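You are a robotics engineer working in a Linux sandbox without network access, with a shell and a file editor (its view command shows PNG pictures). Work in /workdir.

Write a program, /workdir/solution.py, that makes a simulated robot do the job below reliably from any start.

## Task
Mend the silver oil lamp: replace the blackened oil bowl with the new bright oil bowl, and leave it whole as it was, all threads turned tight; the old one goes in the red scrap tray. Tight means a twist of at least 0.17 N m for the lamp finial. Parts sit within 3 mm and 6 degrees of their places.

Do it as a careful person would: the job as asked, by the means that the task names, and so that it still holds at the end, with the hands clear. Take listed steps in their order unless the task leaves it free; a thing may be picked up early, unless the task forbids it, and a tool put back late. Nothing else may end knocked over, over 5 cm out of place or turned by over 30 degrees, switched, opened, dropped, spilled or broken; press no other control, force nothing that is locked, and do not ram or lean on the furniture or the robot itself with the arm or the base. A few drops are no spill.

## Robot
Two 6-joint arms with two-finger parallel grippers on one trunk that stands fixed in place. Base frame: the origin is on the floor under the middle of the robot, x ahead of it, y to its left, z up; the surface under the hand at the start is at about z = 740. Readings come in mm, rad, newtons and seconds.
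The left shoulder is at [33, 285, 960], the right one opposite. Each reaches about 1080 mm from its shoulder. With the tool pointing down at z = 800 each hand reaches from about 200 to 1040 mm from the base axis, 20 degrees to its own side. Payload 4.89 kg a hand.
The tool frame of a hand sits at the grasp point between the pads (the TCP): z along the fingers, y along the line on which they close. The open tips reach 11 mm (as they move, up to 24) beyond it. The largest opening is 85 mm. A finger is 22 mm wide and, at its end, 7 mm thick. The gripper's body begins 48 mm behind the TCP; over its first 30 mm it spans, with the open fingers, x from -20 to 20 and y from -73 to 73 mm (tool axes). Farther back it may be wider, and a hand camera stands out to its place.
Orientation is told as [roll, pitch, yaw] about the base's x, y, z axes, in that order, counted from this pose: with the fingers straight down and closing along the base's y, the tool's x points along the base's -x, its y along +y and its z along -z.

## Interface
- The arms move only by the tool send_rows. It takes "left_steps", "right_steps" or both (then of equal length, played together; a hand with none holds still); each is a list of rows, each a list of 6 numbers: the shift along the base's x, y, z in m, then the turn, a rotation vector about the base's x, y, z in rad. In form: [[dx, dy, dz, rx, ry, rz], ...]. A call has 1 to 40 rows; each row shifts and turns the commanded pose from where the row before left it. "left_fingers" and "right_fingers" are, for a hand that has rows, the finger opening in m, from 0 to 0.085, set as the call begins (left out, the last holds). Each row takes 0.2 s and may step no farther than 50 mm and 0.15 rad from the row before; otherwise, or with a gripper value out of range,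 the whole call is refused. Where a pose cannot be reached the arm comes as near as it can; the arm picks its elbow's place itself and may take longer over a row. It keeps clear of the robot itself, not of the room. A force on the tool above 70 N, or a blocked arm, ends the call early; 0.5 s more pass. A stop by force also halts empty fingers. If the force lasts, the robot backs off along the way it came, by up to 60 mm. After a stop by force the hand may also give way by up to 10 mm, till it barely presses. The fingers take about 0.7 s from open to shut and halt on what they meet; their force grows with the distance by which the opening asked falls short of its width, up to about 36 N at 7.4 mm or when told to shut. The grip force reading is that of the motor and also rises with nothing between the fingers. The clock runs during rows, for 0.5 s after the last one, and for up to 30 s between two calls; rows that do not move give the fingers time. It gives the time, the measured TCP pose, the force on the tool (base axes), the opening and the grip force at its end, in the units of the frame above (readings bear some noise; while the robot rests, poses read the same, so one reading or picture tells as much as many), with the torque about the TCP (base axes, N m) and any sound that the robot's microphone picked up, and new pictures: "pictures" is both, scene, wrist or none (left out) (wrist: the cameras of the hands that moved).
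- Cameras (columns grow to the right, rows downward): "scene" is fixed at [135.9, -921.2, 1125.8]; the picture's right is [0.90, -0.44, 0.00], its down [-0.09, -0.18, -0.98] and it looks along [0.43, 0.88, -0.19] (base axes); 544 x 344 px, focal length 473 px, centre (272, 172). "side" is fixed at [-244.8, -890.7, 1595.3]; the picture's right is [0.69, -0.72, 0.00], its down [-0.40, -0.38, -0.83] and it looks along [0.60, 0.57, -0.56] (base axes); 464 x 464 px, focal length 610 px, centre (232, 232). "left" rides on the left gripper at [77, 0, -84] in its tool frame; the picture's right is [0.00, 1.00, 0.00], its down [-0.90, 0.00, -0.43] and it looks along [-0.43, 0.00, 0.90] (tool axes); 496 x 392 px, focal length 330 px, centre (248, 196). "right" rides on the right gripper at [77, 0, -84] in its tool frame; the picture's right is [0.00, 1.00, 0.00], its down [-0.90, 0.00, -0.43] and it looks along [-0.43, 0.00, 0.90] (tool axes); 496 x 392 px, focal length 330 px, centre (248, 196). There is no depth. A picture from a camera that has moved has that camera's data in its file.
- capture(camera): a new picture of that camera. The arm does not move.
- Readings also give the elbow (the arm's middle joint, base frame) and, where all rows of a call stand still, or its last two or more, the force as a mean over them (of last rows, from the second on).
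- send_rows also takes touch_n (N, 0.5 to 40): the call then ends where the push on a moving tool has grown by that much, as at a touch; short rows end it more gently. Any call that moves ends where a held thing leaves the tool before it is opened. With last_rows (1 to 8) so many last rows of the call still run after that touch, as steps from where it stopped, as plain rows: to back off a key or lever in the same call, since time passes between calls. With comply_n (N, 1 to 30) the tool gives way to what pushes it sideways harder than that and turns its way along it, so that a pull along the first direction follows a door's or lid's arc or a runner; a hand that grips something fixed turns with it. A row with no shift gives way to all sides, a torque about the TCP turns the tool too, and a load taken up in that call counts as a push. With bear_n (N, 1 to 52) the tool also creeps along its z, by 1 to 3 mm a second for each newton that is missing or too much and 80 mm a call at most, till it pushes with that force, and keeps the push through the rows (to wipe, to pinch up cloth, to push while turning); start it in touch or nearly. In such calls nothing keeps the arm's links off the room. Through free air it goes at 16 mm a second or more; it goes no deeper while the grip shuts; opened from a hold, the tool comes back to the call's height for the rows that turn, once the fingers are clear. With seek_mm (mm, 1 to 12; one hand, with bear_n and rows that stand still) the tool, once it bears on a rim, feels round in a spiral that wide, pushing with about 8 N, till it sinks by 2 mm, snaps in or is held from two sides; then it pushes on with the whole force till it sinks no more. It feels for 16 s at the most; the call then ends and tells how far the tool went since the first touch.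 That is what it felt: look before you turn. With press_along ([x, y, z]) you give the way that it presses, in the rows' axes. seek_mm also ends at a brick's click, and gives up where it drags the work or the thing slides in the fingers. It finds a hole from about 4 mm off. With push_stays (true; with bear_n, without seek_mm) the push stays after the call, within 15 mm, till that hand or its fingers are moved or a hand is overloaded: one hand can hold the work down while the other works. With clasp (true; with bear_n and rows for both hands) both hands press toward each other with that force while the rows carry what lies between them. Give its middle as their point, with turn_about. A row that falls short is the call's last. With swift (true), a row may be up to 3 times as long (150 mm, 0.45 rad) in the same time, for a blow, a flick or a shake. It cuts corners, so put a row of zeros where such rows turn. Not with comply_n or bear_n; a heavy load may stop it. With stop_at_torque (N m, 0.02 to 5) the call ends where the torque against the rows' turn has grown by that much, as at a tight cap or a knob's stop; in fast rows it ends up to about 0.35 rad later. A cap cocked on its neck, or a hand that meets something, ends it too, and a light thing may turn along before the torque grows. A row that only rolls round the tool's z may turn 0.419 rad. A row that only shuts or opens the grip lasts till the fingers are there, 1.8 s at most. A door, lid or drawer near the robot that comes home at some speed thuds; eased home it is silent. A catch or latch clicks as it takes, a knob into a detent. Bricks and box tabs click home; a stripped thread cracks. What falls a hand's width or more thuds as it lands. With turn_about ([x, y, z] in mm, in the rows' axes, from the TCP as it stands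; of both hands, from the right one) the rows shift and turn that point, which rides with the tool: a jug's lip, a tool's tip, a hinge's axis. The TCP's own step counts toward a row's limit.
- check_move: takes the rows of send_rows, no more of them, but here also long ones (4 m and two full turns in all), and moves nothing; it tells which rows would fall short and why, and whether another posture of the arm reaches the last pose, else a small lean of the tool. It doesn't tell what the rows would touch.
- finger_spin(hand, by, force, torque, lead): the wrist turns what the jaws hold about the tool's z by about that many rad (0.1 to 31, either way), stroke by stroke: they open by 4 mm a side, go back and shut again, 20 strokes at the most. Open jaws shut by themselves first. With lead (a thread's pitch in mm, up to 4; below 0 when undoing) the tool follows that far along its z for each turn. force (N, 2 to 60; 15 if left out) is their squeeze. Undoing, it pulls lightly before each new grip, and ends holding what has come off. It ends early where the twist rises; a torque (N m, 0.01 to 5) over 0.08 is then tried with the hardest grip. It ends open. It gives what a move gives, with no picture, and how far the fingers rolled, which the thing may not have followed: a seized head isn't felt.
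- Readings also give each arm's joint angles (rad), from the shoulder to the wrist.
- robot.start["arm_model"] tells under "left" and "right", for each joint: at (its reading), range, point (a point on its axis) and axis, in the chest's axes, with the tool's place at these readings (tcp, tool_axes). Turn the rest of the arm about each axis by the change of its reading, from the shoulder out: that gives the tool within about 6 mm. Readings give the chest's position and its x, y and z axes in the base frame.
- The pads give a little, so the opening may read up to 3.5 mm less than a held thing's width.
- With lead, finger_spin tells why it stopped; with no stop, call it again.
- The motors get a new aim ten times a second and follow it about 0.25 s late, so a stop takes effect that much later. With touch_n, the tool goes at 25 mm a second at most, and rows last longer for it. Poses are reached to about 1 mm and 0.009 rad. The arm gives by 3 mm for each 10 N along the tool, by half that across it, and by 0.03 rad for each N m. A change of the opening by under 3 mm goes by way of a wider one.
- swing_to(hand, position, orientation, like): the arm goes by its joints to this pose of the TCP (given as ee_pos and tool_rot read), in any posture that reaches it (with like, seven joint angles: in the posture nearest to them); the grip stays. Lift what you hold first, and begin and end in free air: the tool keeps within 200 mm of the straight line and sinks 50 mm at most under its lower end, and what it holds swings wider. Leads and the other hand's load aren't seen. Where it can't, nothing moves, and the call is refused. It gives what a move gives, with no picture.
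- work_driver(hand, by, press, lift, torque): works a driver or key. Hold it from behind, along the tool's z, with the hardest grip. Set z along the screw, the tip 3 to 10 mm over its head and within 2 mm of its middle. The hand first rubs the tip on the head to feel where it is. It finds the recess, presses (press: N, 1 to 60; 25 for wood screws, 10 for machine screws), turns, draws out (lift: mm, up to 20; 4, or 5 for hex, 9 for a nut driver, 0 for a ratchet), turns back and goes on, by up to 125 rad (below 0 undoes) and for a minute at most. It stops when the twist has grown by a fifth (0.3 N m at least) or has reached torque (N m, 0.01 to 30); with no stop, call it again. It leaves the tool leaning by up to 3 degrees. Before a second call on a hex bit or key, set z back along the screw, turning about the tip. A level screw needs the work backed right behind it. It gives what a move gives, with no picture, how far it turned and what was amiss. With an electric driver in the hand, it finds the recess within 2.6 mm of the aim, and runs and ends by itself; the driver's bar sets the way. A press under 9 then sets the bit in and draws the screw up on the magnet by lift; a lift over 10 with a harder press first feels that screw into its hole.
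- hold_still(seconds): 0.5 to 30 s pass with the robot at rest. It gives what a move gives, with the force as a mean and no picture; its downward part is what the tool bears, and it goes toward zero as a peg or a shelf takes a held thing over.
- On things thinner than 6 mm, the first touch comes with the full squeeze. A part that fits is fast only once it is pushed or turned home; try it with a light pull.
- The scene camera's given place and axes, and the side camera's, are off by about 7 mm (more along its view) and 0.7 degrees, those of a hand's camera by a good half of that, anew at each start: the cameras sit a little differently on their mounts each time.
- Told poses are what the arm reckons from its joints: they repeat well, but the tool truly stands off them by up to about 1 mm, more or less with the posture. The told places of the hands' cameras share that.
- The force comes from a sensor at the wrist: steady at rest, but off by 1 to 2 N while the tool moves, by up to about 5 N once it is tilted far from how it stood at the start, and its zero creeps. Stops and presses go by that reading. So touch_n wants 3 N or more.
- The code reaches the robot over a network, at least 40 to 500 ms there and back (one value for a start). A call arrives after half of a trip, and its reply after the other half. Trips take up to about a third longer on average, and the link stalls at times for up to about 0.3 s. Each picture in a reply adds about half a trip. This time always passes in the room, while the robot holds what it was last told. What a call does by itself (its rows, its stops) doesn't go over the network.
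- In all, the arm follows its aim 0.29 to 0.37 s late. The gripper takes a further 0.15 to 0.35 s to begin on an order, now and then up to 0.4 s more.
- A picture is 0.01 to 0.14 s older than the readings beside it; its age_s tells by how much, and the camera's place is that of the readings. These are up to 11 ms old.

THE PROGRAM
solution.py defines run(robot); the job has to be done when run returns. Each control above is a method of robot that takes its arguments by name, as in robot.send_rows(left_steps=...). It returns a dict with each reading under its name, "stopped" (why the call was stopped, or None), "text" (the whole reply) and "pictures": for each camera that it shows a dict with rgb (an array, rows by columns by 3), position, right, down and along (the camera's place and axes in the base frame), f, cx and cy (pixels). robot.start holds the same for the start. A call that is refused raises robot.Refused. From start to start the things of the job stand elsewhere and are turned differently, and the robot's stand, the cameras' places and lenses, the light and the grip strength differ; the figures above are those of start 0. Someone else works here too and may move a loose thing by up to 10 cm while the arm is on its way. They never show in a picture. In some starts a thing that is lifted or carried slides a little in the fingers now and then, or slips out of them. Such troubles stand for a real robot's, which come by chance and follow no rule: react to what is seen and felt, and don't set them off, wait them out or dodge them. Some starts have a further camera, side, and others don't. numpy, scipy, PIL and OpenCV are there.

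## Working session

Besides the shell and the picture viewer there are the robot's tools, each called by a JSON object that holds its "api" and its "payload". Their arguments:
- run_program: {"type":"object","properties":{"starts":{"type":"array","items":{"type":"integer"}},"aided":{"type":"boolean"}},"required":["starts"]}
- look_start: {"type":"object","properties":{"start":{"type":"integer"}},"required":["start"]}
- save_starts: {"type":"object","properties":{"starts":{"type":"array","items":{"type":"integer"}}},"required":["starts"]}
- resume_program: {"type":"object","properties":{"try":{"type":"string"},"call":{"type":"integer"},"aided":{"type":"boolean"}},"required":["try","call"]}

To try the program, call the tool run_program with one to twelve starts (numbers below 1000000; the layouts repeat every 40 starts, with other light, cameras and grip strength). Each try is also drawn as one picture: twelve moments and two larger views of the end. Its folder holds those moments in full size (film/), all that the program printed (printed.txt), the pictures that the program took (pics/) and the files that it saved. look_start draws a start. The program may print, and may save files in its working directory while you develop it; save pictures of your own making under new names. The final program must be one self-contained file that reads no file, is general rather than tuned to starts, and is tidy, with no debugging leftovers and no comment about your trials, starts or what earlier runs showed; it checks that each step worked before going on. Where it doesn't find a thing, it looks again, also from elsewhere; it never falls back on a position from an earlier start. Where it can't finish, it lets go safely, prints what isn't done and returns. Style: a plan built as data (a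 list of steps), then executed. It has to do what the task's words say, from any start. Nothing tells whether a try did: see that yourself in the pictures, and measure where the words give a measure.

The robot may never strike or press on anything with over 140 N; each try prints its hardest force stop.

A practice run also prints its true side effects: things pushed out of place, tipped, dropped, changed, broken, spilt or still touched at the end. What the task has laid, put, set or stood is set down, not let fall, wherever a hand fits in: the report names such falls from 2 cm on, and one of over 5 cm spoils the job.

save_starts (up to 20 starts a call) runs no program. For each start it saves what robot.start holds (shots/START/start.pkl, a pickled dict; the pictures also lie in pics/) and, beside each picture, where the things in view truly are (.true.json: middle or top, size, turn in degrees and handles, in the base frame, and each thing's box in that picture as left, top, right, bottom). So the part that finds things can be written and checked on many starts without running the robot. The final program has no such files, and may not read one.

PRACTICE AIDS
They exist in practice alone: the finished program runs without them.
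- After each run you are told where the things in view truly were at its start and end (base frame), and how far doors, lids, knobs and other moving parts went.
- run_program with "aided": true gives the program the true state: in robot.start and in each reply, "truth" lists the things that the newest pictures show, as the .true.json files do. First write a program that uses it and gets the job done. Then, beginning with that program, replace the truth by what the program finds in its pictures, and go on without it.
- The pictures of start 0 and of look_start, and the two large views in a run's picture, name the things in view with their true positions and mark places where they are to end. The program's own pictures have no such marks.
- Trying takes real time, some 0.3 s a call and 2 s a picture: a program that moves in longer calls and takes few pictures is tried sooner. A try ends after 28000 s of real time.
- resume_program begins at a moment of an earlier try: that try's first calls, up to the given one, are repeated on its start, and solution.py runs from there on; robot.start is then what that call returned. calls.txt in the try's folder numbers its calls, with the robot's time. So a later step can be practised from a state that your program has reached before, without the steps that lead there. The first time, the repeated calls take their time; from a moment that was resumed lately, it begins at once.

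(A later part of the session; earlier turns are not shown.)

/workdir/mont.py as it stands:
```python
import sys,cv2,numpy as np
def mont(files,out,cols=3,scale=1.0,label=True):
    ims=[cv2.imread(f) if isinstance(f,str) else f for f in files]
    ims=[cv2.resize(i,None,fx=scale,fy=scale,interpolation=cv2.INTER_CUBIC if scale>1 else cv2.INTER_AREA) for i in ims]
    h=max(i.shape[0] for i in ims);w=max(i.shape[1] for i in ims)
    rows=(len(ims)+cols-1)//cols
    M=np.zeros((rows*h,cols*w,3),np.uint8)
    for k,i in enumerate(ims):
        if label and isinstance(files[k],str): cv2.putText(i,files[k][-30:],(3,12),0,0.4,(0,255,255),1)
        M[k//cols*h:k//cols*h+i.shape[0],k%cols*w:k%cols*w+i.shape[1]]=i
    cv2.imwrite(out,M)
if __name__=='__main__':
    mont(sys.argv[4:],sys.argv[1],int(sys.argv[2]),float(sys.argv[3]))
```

View /workdir/v/a.png

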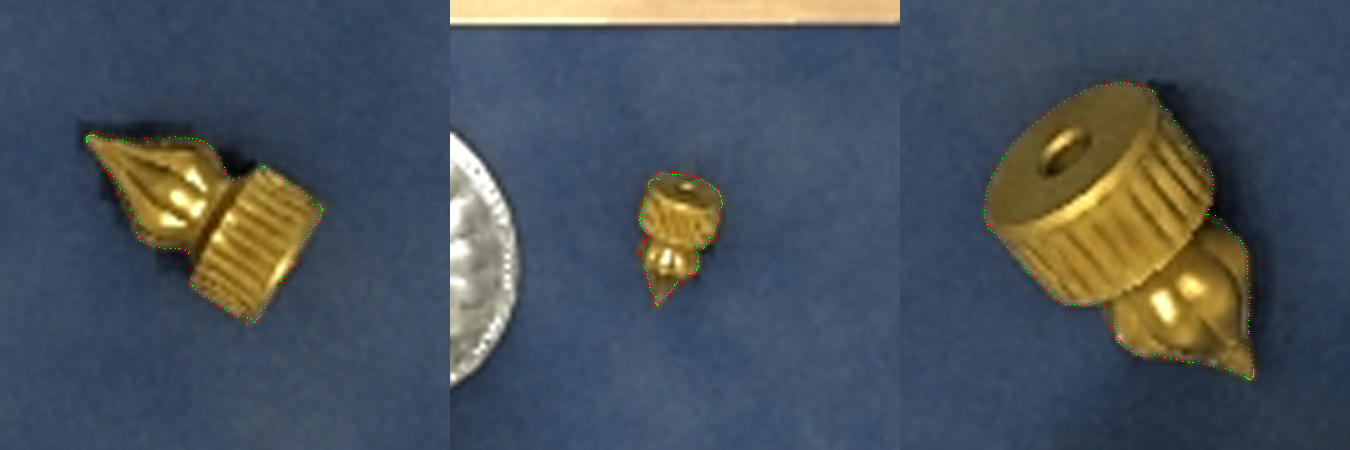

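```bash
cd /workdir && wc -l src/*.py && cat src/a_see.py
```

```text
  330 src/a_see.py
  187 src/b_arm.py
  653 src/c_job.py
   65 src/dev.py
 1235 total
"""Mend the silver oil lamp: swap its blackened oil bowl for the bright one.

Lengths are in mm, angles in rad, forces in N; places are in the base frame.
The place of a thing is the middle of its underside.
"""
import copy
import itertools
from dataclasses import dataclass, field

import cv2
import numpy as np
from scipy import ndimage
from scipy.spatial.transform import Rotation

# ---------------------------------------------------------------- the things

BOARD_Z = 752.0                      # top of the work board
BOARD_HALF = np.array([152.0, 312.0])  # its blue face: across, along
UP = np.array([0.0, 0.0, 1.0])
TURN = 2 * np.pi


def turn(vector):
    """The rotation matrix of a rotation vector."""
    return cv2.Rodrigues(np.asarray(vector, float))[0]


def wrap(angle, period=TURN):
    return (angle + period / 2) % period - period / 2


def bearing(vector):
    return np.arctan2(vector[1], vector[0])


def apart(a, b):
    """The distance between two places as seen from above."""
    return np.linalg.norm(np.asarray(a)[..., :2] - np.asarray(b)[..., :2], axis=-1)


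def ramp(value, zero, one):
    return np.clip((value - zero) / (one - zero), 0, 1)


class Shape:
    """A solid round an upright axis, as a net of short edges.

    profile: (height, radius) pairs; section: the factor on the radius by
    bearing; folds: how often the section repeats in a turn (0: it is round);
    face: the radii of the circles that bound its bright top face, below 0 for
    a hole; lying: its tilt when it lies on its side.
    """

    def __init__(self, colour, profile, top, section=np.ones_like, folds=0, face=(), lying=None):
        self.colour, self.top, self.section = colour, top, section
        self.folds, self.lying = folds, lying
        self.heights, self.radii = np.array(profile, float).T
        self.waist = self.heights[self.radii == self.radii.max()].max()
        angles = np.linspace(0, TURN, 180 if self.radii.max() > 20 else 90, endpoint=False)
        ring = np.column_stack([np.cos(angles), np.sin(angles), 0 * angles])
        plan = ring * section(angles)[:, None]
        self.plan = self.radii.max() * plan[:, :2]
        self.radius = np.linalg.norm(self.plan, axis=1).max()
        self.hull = np.vstack([r * plan + z * UP for z, r in profile])

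        levels = np.union1d(self.heights, np.arange(*self.heights[[0, -1]], self.radius / 14))
        net = np.array([np.interp(z, self.heights, self.radii) * plan + z * UP for z in levels])
        around, upward = np.roll(net, -1, 1) - np.roll(net, 1, 1), np.diff(net, axis=0)
        walls, lid = np.cross(around[1:], upward), np.broadcast_to(UP, net[:1].shape)
        # Each edge: its middle, its direction, the normals of the faces on its left and right.
        edges = [(net, around, np.vstack([walls, lid]), np.vstack([-lid, walls])),
                 (net[1:] - upward / 2, upward, walls, np.roll(walls, -1, 1))]
        edges += [(abs(r) * ring + top * UP, r * np.cross(UP, ring), lid, -lid) for r in face]
        self.points, self.tangents, self.left, self.right = (
            np.vstack([group.reshape(-1, 3) for group in column]) for column in zip(*edges))
        self.on_face = np.arange(len(self.points))[::-1] < len(face) * len(angles)

    def outline(self, eye):
        """The edges that bound the shape for an eye in its own axes, and their directions."""
        rays = eye - self.points
        left, right = (self.left * rays).sum(1), (self.right * rays).sum(1)
        which = np.flatnonzero(np.where(self.on_face, left > 0, left * right < 0))
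        rays = rays[which] / np.linalg.norm(rays[which], axis=1)[:, None]
        x, y, z = (self.points[which, None] + np.arange(-40, 40, 1.5)[:, None] * rays[:, None]).T
        solid = np.interp(z, self.heights, self.radii, 0, 0) * self.section(np.arctan2(y, x))
        which = which[(np.hypot(x, y) > solid - 0.1).all(0) | self.on_face[which]]
        return which, self.tangents[which] * np.sign(left[which, None])


def five_spouts(angle):
    return 1 + 0.159 * np.exp(-(wrap(angle, TURN / 5) / 0.164) ** 2)


def oblong(length):
    return lambda angle: 1 / np.maximum(abs(np.cos(angle)), abs(np.sin(angle)) / length)


BOARD = Shape('navy', [(0, BOARD_HALF[0])], 0, oblong(BOARD_HALF[1] / BOARD_HALF[0]), folds=2)
TRAY = Shape('red', [(0, 69), (25, 70)], 25, oblong(1), folds=4)
FOOT = Shape('silver', [(5, 51.9)], 32)
OLD_BOWL = Shape('black', [(14, 42.2)], 34, five_spouts, folds=5)
NEW_BOWL = Shape('silver', [(14, 42.2)], 34, five_spouts, folds=5, face=[-3.4])
COLLAR = Shape('silver', [(0, 12.2), (3, 12.2), (4.5, 10), (9, 15.3), (19, 15.3), (23.5, 10),
                          (25, 12.2), (28, 12.2)], 28, face=[-3.4, 12.2], lying=1.57)
FINIAL = Shape('gold', [(0, 11.8), (0.8, 12.4), (13, 12.4), (16, 7.5), (18.5, 7.6), (23, 9.7),
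                        (25, 9.8), (27, 9.1), (33, 5.2), (36, 3.5), (42, 1)], 42, lying=1.76)


@dataclass(eq=False)
class Thing:
    name: str
    shape: Shape
    place: np.ndarray = None
    axes: np.ndarray = field(default_factory=lambda: np.eye(3))

    @property
    def yaw(self):
        return bearing(self.axes[:, 1]) - np.pi / 2

    def at(self, place, axes=None):
        """A copy in another pose."""
        other = copy.copy(self)
        other.place, other.axes = place, self.axes if axes is None else axes
        return other

    @property
    def lies(self):
        return self.axes[2, 2] < 0.6

    @property
    def middle(self):
        """The point of its axis that a small part is best held by."""
        return self.place + 13 * self.axes[:, 2]

    @property
    def hull(self):
        return self.place + self.shape.hull @ self.axes.T

    @property
    def lowest(self):
        return min(self.place[2], self.hull[:, 2].min())

    def points(self, which):
        return self.place + self.shape.points[which] @ self.axes.T

    def stood(self, place):
        """A copy that stands upright at a place."""
        return self.at(place, turn(self.yaw * UP))

    def laid(self, place, direction):
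        """A copy that lies on its side over a place, its top toward a bearing."""
        other = self.at(place, turn(direction * UP) @ turn([0, self.shape.lying, 0]))
        return other.at(2 * place - [*other.middle[:2], other.lowest])


# -------------------------------------------------------------------- seeing

def colour_layers(rgb):
    """How well each pixel fits each colour, with the blue board as the reference."""
    soft = cv2.GaussianBlur(rgb, (0, 0), 0.8) + 2
    r, g, b = cv2.split(soft)
    board = (b > 1.17 * g) & (b > 1.35 * r) & (b > 35) & (b < 150)
    if board.sum() > 500:
        r, g, b = cv2.split(soft * np.float32([45, 62, 95]) / np.median(soft[board], axis=0))
    warm, yellow = r / g, g / b
    return {
        'navy': ramp(yellow, 0.78, 0.72) * ramp(warm, 0.95, 0.87) * ramp(g, 130, 105),
        'silver': ramp(r, 58, 80) * ramp(warm, 0.79, 0.85) * ramp(warm, 1.16, 1.09)
        * ramp(yellow, 1.2, 1.12),
        'black': ramp(g, 95, 75) * ramp(warm, 0.84, 0.93) * ramp(warm, 1.4, 1.25)
        * ramp(yellow, 0.77, 0.86),
        'gold': ramp(yellow / np.maximum(warm, 1), 1.1, 1.25) * ramp(warm, 1.75, 1.55),
        'red': ramp(warm, 1.35, 1.5) * ramp(yellow, 1.35, 1.2),
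    }


def camera_pose(picture):
    axes = np.column_stack([picture[name] for name in ('right', 'down', 'along')])
    return np.array(picture['position'], float), axes


class View:
    """A picture with its camera. mount: the camera's error in place and turn, in its axes."""

    def __init__(self, picture, pose=None, mount=np.zeros(6)):
        self.rgb = np.asarray(picture['rgb'], np.float32)
        self.layers = colour_layers(self.rgb)
        self.hidden = np.zeros(self.rgb.shape[:2], np.float32)
        self.focal, self.centre = picture['f'], np.array([picture['cx'], picture['cy']]) - 0.5
        self.told_eye, self.told_axes = pose or camera_pose(picture)
        self.set_mount(mount)

    def set_mount(self, mount):
        self.eye = self.told_eye + self.told_axes @ mount[:3]
        self.axes = self.told_axes @ turn(mount[3:])

    def project(self, points):
        local = (points - self.eye) @ self.axes
        return self.centre + self.focal * local[..., :2] / np.maximum(local[..., 2:], 1)

    def cover(self, mask, points):
        """Mark in the mask what lies behind the hull of these points."""
        hull = cv2.convexHull(self.project(points).clip(-4000, 4000).astype(np.int32))
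        cv2.fillConvexPoly(mask, hull, 1)
        cv2.polylines(mask, [hull], True, 1, 7)


def sample(image, pixels, outside=0):
    return cv2.remap(image, np.float32(pixels), None, cv2.INTER_LINEAR,
                     borderMode=cv2.BORDER_CONSTANT, borderValue=outside)


def level_grid(centre, z, span, cell):
    steps = np.arange(-span, span + cell, cell)
    x, y = np.meshgrid(centre[0] + steps, centre[1] + steps)
    return np.dstack([x, y, np.full_like(x, z)])


def scan(views, thing, centre, span, most=4):
    """The likeliest upright poses of a thing at the height of centre, by colour and size."""
    shape = thing.shape
    cell = np.clip(shape.radius / 16, 2, 8)
    grid = level_grid(centre, centre[2] + shape.waist, span, cell)
    own, against = np.zeros((2, *grid.shape[:2]), np.float32)
    for view in views:
        pixels, shown = view.project(grid), 1 - view.hidden
        other = 0.3 * (1 - view.layers['navy']) if shape is BOARD else view.layers['navy']
        own = np.maximum(own, sample(view.layers[shape.colour] * shown, pixels))
        against = np.maximum(against, sample(other * shown, pixels))
    half = int(shape.radius / cell) + 8
    yaws = np.arange(0, TURN / shape.folds, 0.1) if shape.folds else [thing.yaw]
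    scores = []
    for yaw in yaws:
        inside = np.zeros((2 * half + 1,) * 2, np.float32)
        corners = shape.plan @ turn(yaw * UP)[:2, :2].T / cell + half
        cv2.fillPoly(inside, [np.round(corners).astype(np.int32)], 1)
        band = np.float32(abs(ndimage.distance_transform_edt(1 - inside) - 3) <= 2)
        scores.append(cv2.filter2D(own - against * (1 - own), -1, inside / inside.sum())
                      - cv2.filter2D(own, -1, band / band.sum()))
    best, best_yaw = np.max(scores, 0), np.argmax(scores, 0)
    found = []
    while len(found) < most and best.max() > 0.1:
        peak = np.unravel_index(best.argmax(), best.shape)
        found.append(thing.at(grid[peak] - shape.waist * UP, turn(yaws[best_yaw[peak]] * UP)))
        best[apart(grid, grid[peak]) < shape.radius] = 0
    return found


def match_edges(view, thing, covers, reach):
    """Seek the thing's edge up to reach mm across its expected outline.

    Gives the points that found one, the edges' pixels and normals, and how
    many points should be in sight.
    """
    hidden = view.hidden.copy()
    for other in covers:
        view.cover(hidden, other.hull)
    which, tangents = thing.shape.outline((view.eye - thing.place) @ thing.axes)
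    shown = sample(hidden, view.project(thing.points(which))[None], 1)[0] == 0
    if shown.sum() < 8:
        return which[:0], np.zeros((0, 2)), np.zeros((0, 2)), 0
    which, tangents = which[shown], tangents[shown] @ thing.axes.T
    pixels = view.project(thing.points(which))
    along = view.project(thing.points(which) + 0.01 * tangents) - pixels
    normals = along[:, ::-1] * [-1, 1] / (np.linalg.norm(along, axis=1)[:, None] + 1e-12)
    limit = max(2.0, reach * view.focal / np.linalg.norm(thing.place - view.eye))
    steps = np.arange(-limit - 3, limit + 3.1, 0.125)
    lines = pixels[:, None] + steps[:, None] * normals[:, None]
    rgb = sample(view.rgb, lines)
    slope = np.linalg.norm(ndimage.gaussian_filter1d(rgb, 6, 1, order=1), axis=2)
    # An outline ends the thing's colour; a circle of its top face ends the brightness.
    inside = np.where(thing.shape.on_face[which, None], 1.5 * np.log(rgb.mean(2) + 10),
                      sample(view.layers[thing.shape.colour], lines))
    inside = ndimage.uniform_filter1d(inside, 16, 1)
    ends_here = np.roll(inside, 20, 1) - np.roll(inside, -20, 1)
    peaks = (slope >= np.roll(slope, 1, 1)) & (slope > np.roll(slope, -1, 1)) & (abs(steps) < limit)
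    merit = peaks * (ends_here > 0.25) * ends_here * np.sqrt(slope) * (sample(hidden, lines, 1) == 0)
    good = merit.max(1) > 0
    edges = lines[np.arange(len(lines)), merit.argmax(1)]
    return which[good], edges[good], normals[good], len(which)


STANDING = np.array([30, 30, 0, 0, 0, 0.5])          # how far off a pose may be: shift, turn
MOUNT_SPREAD = np.array([3, 3, 6, 0.008, 0.008, 0.008])


def fit(views, things, covers=(), spread=STANDING, frame=np.eye(3), mount=None,
        reaches=(6, 3, 1.5, 1)):
    """Move the things (listed from the lowest up) till their outlines fit the views.

    Given a mount, the views' camera mount is fitted along. Gives the fitted
    things, the share of each outline that was found, and the mount.
    """
    spreads = [spread * [1, 1, 1, 1, 1, t.shape.folds > 0 or t.lies] for t in things]
    spreads = np.array(spreads + [MOUNT_SPREAD * (mount is not None)])
    free = spreads > 0

    def posed(state):
        change = np.zeros(spreads.shape)
        change[free] = state * spreads[free]
        if mount is not None:
            for view in views:
                view.set_mount(change[-1])
        return [t.at(t.place + frame @ c[:3], turn(frame @ c[3:]) @ t.axes)
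                for t, c in zip(things, change)], change[-1]

    def misses(state):
        now = posed(state)[0]
        return np.concatenate([((view.project(now[i].points(which)) - edges) * normals).sum(1)
                               for i, view, which, edges, normals, _ in matches])

    state = np.zeros(free.sum())
    if mount is not None:
        state[-6:] = mount / MOUNT_SPREAD
    unit = np.eye(len(state))
    for reach in reaches:
        now = posed(state)[0]
        matches = [(i, view, *match_edges(view, thing, [*now[i + 1:], *covers], reach))
                   for i, thing in enumerate(now) for view in views]
        for _ in range(4):
            miss = misses(state)
            slopes = np.column_stack([misses(state + 1e-4 * u) - miss for u in unit]) / 1e-4
            weighted = slopes.T / (1 + (miss / (0.4 * reach)) ** 2)
            state -= np.linalg.solve(weighted @ slopes + unit, weighted @ miss + state)
    owner = np.concatenate([np.full(len(m[2]), m[0]) for m in matches])
    close = abs(misses(state)) < 1.0
    shares = [close[owner == i].sum() / max(40, sum(m[5] for m in matches if m[0] == i))
              for i in range(len(things))]
    fitted, mount = posed(state)
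    return fitted, shares, mount
```

```bash
cd /workdir && cat src/b_arm.py && cat src/dev.py && cat mk.sh ed.py tl.py
```

```text
# -------------------------------------------------------------------- an arm

class Failure(Exception):
    """The job cannot go on."""


class Setback(Exception):
    """An attempt went wrong in a way that another attempt may mend."""


class Slipped(Setback):
    """The held part left the fingers."""


FINGERS_DOWN = np.diag([-1.0, 1.0, -1.0])
MOST_TWIST = 2.85                    # how far the wrist rolls to either side
STILL = [0.0] * 6


def tool_axes(yaw, lean):
    """Fingers down, then tipped by lean toward the bearing yaw."""
    return turn(yaw * UP) @ turn([0, -lean, 0]) @ FINGERS_DOWN


class Arm:
    """One arm with its hand and camera. A pose is (place of the TCP, yaw, lean)."""

    def __init__(self, robot, side):
        self.robot, self.side = robot, side
        model = robot.start['arm_model'][side]
        joints, across = np.array(model['point']), np.array(model['axis'][1])
        links = np.linalg.norm(np.diff(joints - np.outer(joints @ across, across), axis=0), axis=1)
        self.base = joints[0] + robot.start['chest position']
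        self.offset = (joints[6] - joints[0]) @ across
        self.stretch = links[2] + links[3]
        self.wrist, self.hand = abs(model['axis'][5:] @ (model['tcp'] - joints[5]))
        self.mount, self.calibrated = np.zeros(6), False
        self.slant = np.zeros(2)         # how an upright line seems to lean to this arm
        self.held = self.hold = None     # the part in the fingers, and its copy in the tool frame
        self._read(robot.start)
        self.aim, self.aim_axes = self.place, self.axes
        eye, axes = camera_pose(robot.start['pictures'][side])
        self.eye, self.eye_axes = (eye - self.place) @ self.axes, self.axes.T @ axes

    def _read(self, reply):
        def value(name):
            return np.array(reply[f'{self.side}_{name}'], float)

        self.place, self.width = value('ee_pos'), float(value('gripper_width'))
        self.axes = Rotation.from_euler('xyz', value('tool_rot')).as_matrix() @ FINGERS_DOWN
        self.force, self.torque = value('wrist_force'), value('ft_torque')[2]
        if self.held:
            self.held.place = self.place + self.axes @ self.hold.place
            self.held.axes = self.axes @ self.hold.axes

    def attach(self, part):
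        self.held = part
        self.hold = part.at((part.place - self.place) @ self.axes, self.axes.T @ part.axes)

    # What the arm can reach.

    def heading(self, place, axes=FINGERS_DOWN):
        """The bearing of the arm's plane: the yaw at which the wrist is not rolled."""
        end = place - self.hand * axes[:, 2]
        return bearing(end - self.base) - np.arcsin(self.offset / max(apart(end, self.base), 200))

    def wrist_joints(self, place, axes):
        heading = self.heading(place, axes)
        across = np.array([-np.sin(heading), np.cos(heading), 0])
        outward = np.cross(axes[:, 2], across)
        last = place - self.hand * axes[:, 2]
        middle = last - self.wrist * outward / np.linalg.norm(outward)
        return np.array([middle - self.offset * across, middle, last])

    def reaches(self, place, axes=FINGERS_DOWN, spare=4):
        first = self.wrist_joints(place, axes)[0]
        return np.linalg.norm(first - self.base) < self.stretch - spare

    @property
    def yaw(self):
        heading = self.heading(self.aim, self.aim_axes)
        return heading + wrap(bearing(self.aim_axes[:, 1]) - np.pi / 2 - heading)

    @property
    def lean(self):
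        return -np.arcsin(self.aim_axes[2, 0])

    # Moving.

    def send(self, rows, opening=None, **options):
        """Play up to 40 rows; gives why they were stopped, or None."""
        options[f'{self.side}_steps'] = [[float(x) for x in row] for row in rows]
        if opening is not None:
            options[f'{self.side}_fingers'] = opening / 1000
        reply = self.robot.send_rows(**options)
        self._read(reply)
        stopped, shift = reply['stopped'], 1000 * np.sum(rows, axis=0)[:3]
        if not stopped:
            self.aim = self.aim + shift
            for row in rows:
                self.aim_axes = turn(row[3:]) @ self.aim_axes
        elif "row's line" in stopped:
            self.aim = self.aim + shift * ((self.place - self.aim) @ shift) / (shift @ shift)
        else:
            self.aim, self.aim_axes = self.place, self.axes
        if self.held and ('left the tool' in (stopped or '') or self.width < 8):
            part, self.held = self.held, None
            raise Slipped(f'the {part.name} slipped out of the fingers')
        return stopped

    def follow(self, places, yaw, lean, opening=None):
        """Go through free air by way of these places, turning on the way."""
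        heading = self.heading(places[-1], tool_axes(yaw, lean))
        start = np.array([self.yaw, self.lean])
        change = np.array([heading + wrap(yaw - heading), lean]) - start
        places = np.array([self.aim, *places])
        way = np.cumsum([0, *np.linalg.norm(np.diff(places, axis=0), axis=1)])
        count = int(max(way[-1] / (25 if self.held else 38), np.linalg.norm(change) / 0.13)) + 1
        shares = np.cumsum([0.5, *[1] * (count - 1), 0.35, 0.15]) / count
        rows, place, axes = [], self.aim, self.aim_axes
        for share in shares:
            next_place = np.array([np.interp(share * way[-1], way, c) for c in places.T])
            next_axes = tool_axes(*start + share * change)
            rows.append([*(next_place - place) / 1000,
                         *Rotation.from_matrix(next_axes @ axes.T).as_rotvec()])
            place, axes = next_place, next_axes
        rows.append(STILL)
        for first in range(0, len(rows), 40):
            stopped = self.send(rows[first:first + 40], opening)
            if stopped:
                raise Setback(f'the {self.side} arm was held up: {stopped}')

    def go(self, place, opening=None):
        self.follow([place], self.yaw, self.lean, opening)

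    def rise(self, height):
        if height > self.aim[2] + 1:
            self.go(np.array([*self.aim[:2], height]))

    def settle(self, place):
        """Trim the TCP's level position; the motors move in steps of about a millimetre."""
        for near_enough in (0.4, 0.45, 0.5, 0.6, 0.7, 0.8):
            if apart(place, self.place) < near_enough:
                return
            self.send([[*0.6 * (place - self.place)[:2] / 1000, 0, 0, 0, 0], STILL])

    def feel(self, rise, slow=0.0, touch=4.5):
        """Go straight up or down, the last slow mm gently; True if something was touched."""
        slow = min(slow, abs(rise))
        rows = []
        for way, step in ((abs(rise) - slow, 5.0), (slow, 1.3)):
            count = int(np.ceil(way / step))
            rows += [[0, 0, np.sign(rise) * way / count / 1000, 0, 0, 0] for _ in range(count)]
        return any(self.send(rows[first:first + 40], touch_n=touch)
                   for first in range(0, len(rows), 40))

    def roll(self, angle, shift=np.zeros(3), step=0.4, **options):
        """Turn the upright tool about its own axis; gives why it was stopped, or None."""
        count = int(abs(angle) / step) + 1
        return self.send([[*shift / count / 1000, 0, 0, angle / count]] * count + [STILL], **options)

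    def press(self, depth):
        """Aim lower by depth; against something firm the arm pushes with about 3 N a mm."""
        self.send([[0, 0, -depth / 2000, 0, 0, 0]] * 2)

    def shut(self):
        self.send([STILL] * 3, 0)

    def let_go(self, opening):
        self.held = None
        self.send([STILL] * 2, opening)

    def look(self):
        """A new view from the hand's camera, with the fingers marked as hidden."""
        picture = self.robot.capture(camera=self.side)['pictures'][self.side]
        pose = self.place + self.axes @ self.eye, self.axes @ self.eye_axes
        view = View(picture, pose, self.mount)
        gap = self.width / 2
        boxes = [((-10, 10), (gap + 1, gap + 7), (-20, 20)),
                 ((-10, 10), (gap + 6, gap + 14), (-30, 2)),
                 ((-18, 18), (gap + 3, gap + 36), (-55, -32))]
        for box, side in itertools.product(boxes, (1, -1)):
            corners = np.array(list(itertools.product(*box))) * [1, side, 1]
            view.cover(view.hidden, self.place + corners @ self.axes.T)
        return view


# ======== DEV HOOK (not part of the final program) ========
import builtins as _b, pickle as _pk, traceback as _tb, time as _tm
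np.set_printoptions(suppress=True, linewidth=250, precision=1)
_f = open('log.txt', 'w'); _shots = []; _J = [None]; _T = [0.0]; _d = [0]
def _log(*a): _b.print('%6.1f' % _T[0], ' ' * _d[0] + ' '.join(str(x) for x in a), file=_f, flush=True)
def print(*a): _log('PRINT', *a); _b.print('%.0f' % _T[0], *a)
_N = {'lamp foot': 'foot', 'bright oil bowl': 'new', 'blackened oil bowl': 'old', 'fluted lamp collar': 'col', 'lamp finial': 'fin', 'scrap tray': 'tray'}
class _R:
    def __init__(s, r):
        s.r = r; s.Refused = r.Refused; s.last = r.start; s.n = 0
        s.start = {k: v for k, v in r.start.items() if k != 'truth'}
    def __getattr__(s, k): return getattr(s.r, k)
    def send_rows(s, **kw):
        o = s.r.send_rows(**kw); s.last = o; _T[0] = o['time_s']; s.n += 1
        h = 'left' if 'left_steps' in kw else 'right'; rows = np.array(kw[h + '_steps']); t = rows.sum(0)
        ex = [l[:110] for l in o['text'].split('\n') if not l.startswith(('time_s', 'left_', 'right_', 'chest', 'truth')) and 'allow' not in l and l.strip()]
        _log('#%d' % s.n, h[0], len(rows), t[:3] * 1000, '%.2f' % t[5], *['%s=%s' % (k.split('_')[-1] if 'fing' in k else k, round(v, 4)) for k, v in kw.items() if 'steps' not in k],
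             '->', np.array(o[h + '_ee_pos']), 'j7 %.2f' % o[h + '_joint angles'][6], 'F', np.array(o[h + '_wrist_force']), 'Tz', o[h + '_ft_torque'][2], 'w', o[h + '_gripper_width'], *ex)
        return {k: v for k, v in o.items() if k != 'truth'}
    def capture(s, camera):
        o = s.r.capture(camera=camera); j = _J[0]; s.n += 1
        tr = [t for t in o.get('truth', []) if t['name'] in _N]
        _log('#%d' % s.n, 'PIC', len(_shots), *['%s %d,%d,%d y%d t%d;' % (_N[t['name']], *(t.get('centre') or t['top'])[:2], t.get('foot_top_z', [752])[0], t['yaw'], t.get('tilt', 0)) for t in tr])
        p = dict(o['pictures'][camera]); p['rgb'] = cv2.imencode('.png', np.asarray(p['rgb'], np.uint8))[1]
        _shots.append(dict(cam=camera, n=s.n, pic=p, truth=tr, last={k: v for k, v in s.last.items() if k not in ('pictures', 'truth', 'text')}, mount=j.arm.mount.copy() if j.arm else None,
                           eye=(j.arm.eye, j.arm.eye_axes), slant=j.arm.slant, held=j.arm and j.arm.held and j.arm.held.name, stack=[t.name for t in j.stack], where=[f.name for f in _tb.extract_stack()[-7:-2]],
                           things={t.name: (t.place.copy(), t.axes.copy()) for t in j.known() + [j.board] if t.place is not None}))
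        return {k: v for k, v in o.items() if k != 'truth'}
def _s(x):
    if isinstance(x, Thing): return '%s %s y%.1f t%.1f' % (x.name, x.place, np.degrees(x.yaw) + 90, np.degrees(np.arccos(min(1, x.axes[2, 2]))))
    if isinstance(x, (float, np.floating)): return '%.2f' % x
    if isinstance(x, (tuple, list)): return '(' + ', '.join(_s(y) for y in x) + ')'
    if isinstance(x, View): return 'V'
    if isinstance(x, Arm): return x.side
    return getattr(x, '__name__', str(x))
def _wrapm(name, args=True):
    g = getattr(Job, name)
    def w(self, *a, **k):
        _J[0] = self
        if args: _log('>' + name, *[_s(x) for x in a])
        _d[0] += 1
        try: r = g(self, *a, **k)
        finally: _d[0] -= 1
        if name == 'calibrate': _log('MOUNT', self.arm.mount * [1, 1, 1, 1e3, 1e3, 1e3], *[_s(t) for t in [self.foot] + self.stack])
        if name == 'study_hold': _log('HOLD', self.arm.hold.place)
        if r is not None and not isinstance(r, View) and not (isinstance(r, tuple) and r[1] is None): _log('<' + name, _s(r))
        return r
    w.__name__ = name
    setattr(Job, name, w); return g, w
_M = dict(_wrapm(n) for n in 'survey take_aim unscrew carry screw_down inspect give_up tighten recover to_rod to_tray to_board set_down pick calibrate search withdraw enter_rod finial_holds stand_up'.split() if hasattr(Job, n))
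for _n in 'best_fit study_hold sits_on_rod'.split(): _wrapm(_n, False)
PLAN = [tuple(_M.get(x, x) if callable(x) else x for x in st) for st in PLAN]
_fit = fit
def fit(views, things, *a, **k):
    r = _fit(views, things, *a, **k)
    if k.get('mount') is not None: _log('calib', _s(r[0]), _s(r[1]), r[2] * [1, 1, 1, 1e3, 1e3, 1e3])
    return r
_run = run
def run(robot):
    try: _run(_R(robot))
    except Exception: print(_tb.format_exc()[-900:])
    finally:
        _log('cpu', _tm.process_time()); _pk.dump(_shots, open('shots.pkl', 'wb'))
cd /workdir; cat src/a_see.py src/b_arm.py src/c_job.py > main.py
if [ "$1" = clean ]; then cp main.py solution.py; else cat main.py src/dev.py $1 > solution.py; fi
python3 -m pyflakes main.py 2>/dev/null; python3 -c "import ast;ast.parse(open('/workdir/solution.py').read())"; wc -l main.py
def ed(f,*pairs):
    s=open('/workdir/src/'+f).read()
    for a,b in zip(pairs[::2],pairs[1::2]):
        assert s.count(a)==1,(s.count(a),a)
        s=s.replace(a,b)
    open('/workdir/src/'+f,'w').write(s)
def between(f,a,b,new):
    s=open('/workdir/src/'+f).read()
    assert s.count(a)==1,(s.count(a),a)
    i=s.index(a);j=s.index(b,i+1)
    open('/workdir/src/'+f,'w').write(s[:i]+new+s[j:])
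import sys,pickle,json,glob,time,itertools
from main import *
import main as M
from mont import mont
np.set_printoptions(suppress=True,linewidth=200,precision=1)
SH={'lamp foot':('lamp',FOOT),'bright oil bowl':('bright bowl',NEW_BOWL),'blackened oil bowl':('blackened bowl',OLD_BOWL),'fluted lamp collar':('collar',COLLAR),'lamp finial':('finial',FINIAL),'scrap tray':('scrap tray',TRAY)}
SN=dict(SH.values());SN['work board']=BOARD
class FakeRobot:
    class Refused(Exception): pass
    start=pickle.load(open('shots/0/start.pkl','rb'))
    def capture(s,camera): return {'pictures':{camera:s.p}}
_r=FakeRobot()
def load(d):
    S=pickle.load(open(d+'/shots.pkl','rb'))
    return S
def arm_of(s,mount=None):
    a=Arm(_r,s['cam']);a._read(s['last']);a.mount=s['mount'] if mount is None else mount;a.aim,a.aim_axes=a.place,a.axes;a.eye,a.eye_axes=s.get('eye',(a.eye,a.eye_axes))
    return a
def view(s,mount=None):
    _r.p=dict(s['pic'],rgb=cv2.imdecode(s['pic']['rgb'],1));return arm_of(s,mount).look()
def things(s): return {n:Thing(n,SN[n],*v) for n,v in s['things'].items()}
def truth(s):
    o={}
    for t in s['truth']:
        n,sh=SH[t['name']]
        o[n]=Thing(n,TRAY,np.array(t['top'])-[0,0,4],turn(np.radians(t['yaw'])*UP)) if 'top' in t else Thing(n,sh,np.array([*t['centre'][:2],t['foot_top_z'][0]]),turn(np.radians(t['yaw']-90)*UP))
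    return o
def draw(v,ths,covers=(),k=2,crop=None,mask=True):
    im=cv2.resize(v.rgb[...,::-1].astype(np.uint8),None,fx=k,fy=k,interpolation=cv2.INTER_CUBIC)
    if mask: cs,_=cv2.findContours(cv2.resize(v.hidden,None,fx=k,fy=k).astype(np.uint8),cv2.RETR_LIST,cv2.CHAIN_APPROX_SIMPLE);cv2.drawContours(im,cs,-1,(255,0,255),1)
    for t in ths:
        for p in v.project(t.points(t.shape.outline((v.eye-t.place)@t.axes)[0])): cv2.circle(im,tuple(((p+.5)*k).astype(int)),0,(0,0,255),-1)
        w,e,n,c=match_edges(v,t,[c for c in covers if c.place[2]>t.place[2]+5 and c.name!=t.name],1)
        for p in e: cv2.circle(im,tuple(((p+.5)*k).astype(int)),0,(0,255,0),-1)
    if crop is not None:
        c=(v.project(crop[0])*k).astype(int);r=int(crop[1]*k);im=cv2.getRectSubPix(im,(2*r,2*r),(float(c[0])+.5,float(c[1])+.5))
    return im
def layers(v):
    C=dict(navy=(120,0,0),silver=(255,255,255),black=(90,90,90),gold=(0,200,255),red=(0,0,255))
    return np.clip(sum(v.layers[k][...,None]*np.array(c) for k,c in C.items()),0,255).astype(np.uint8)
```

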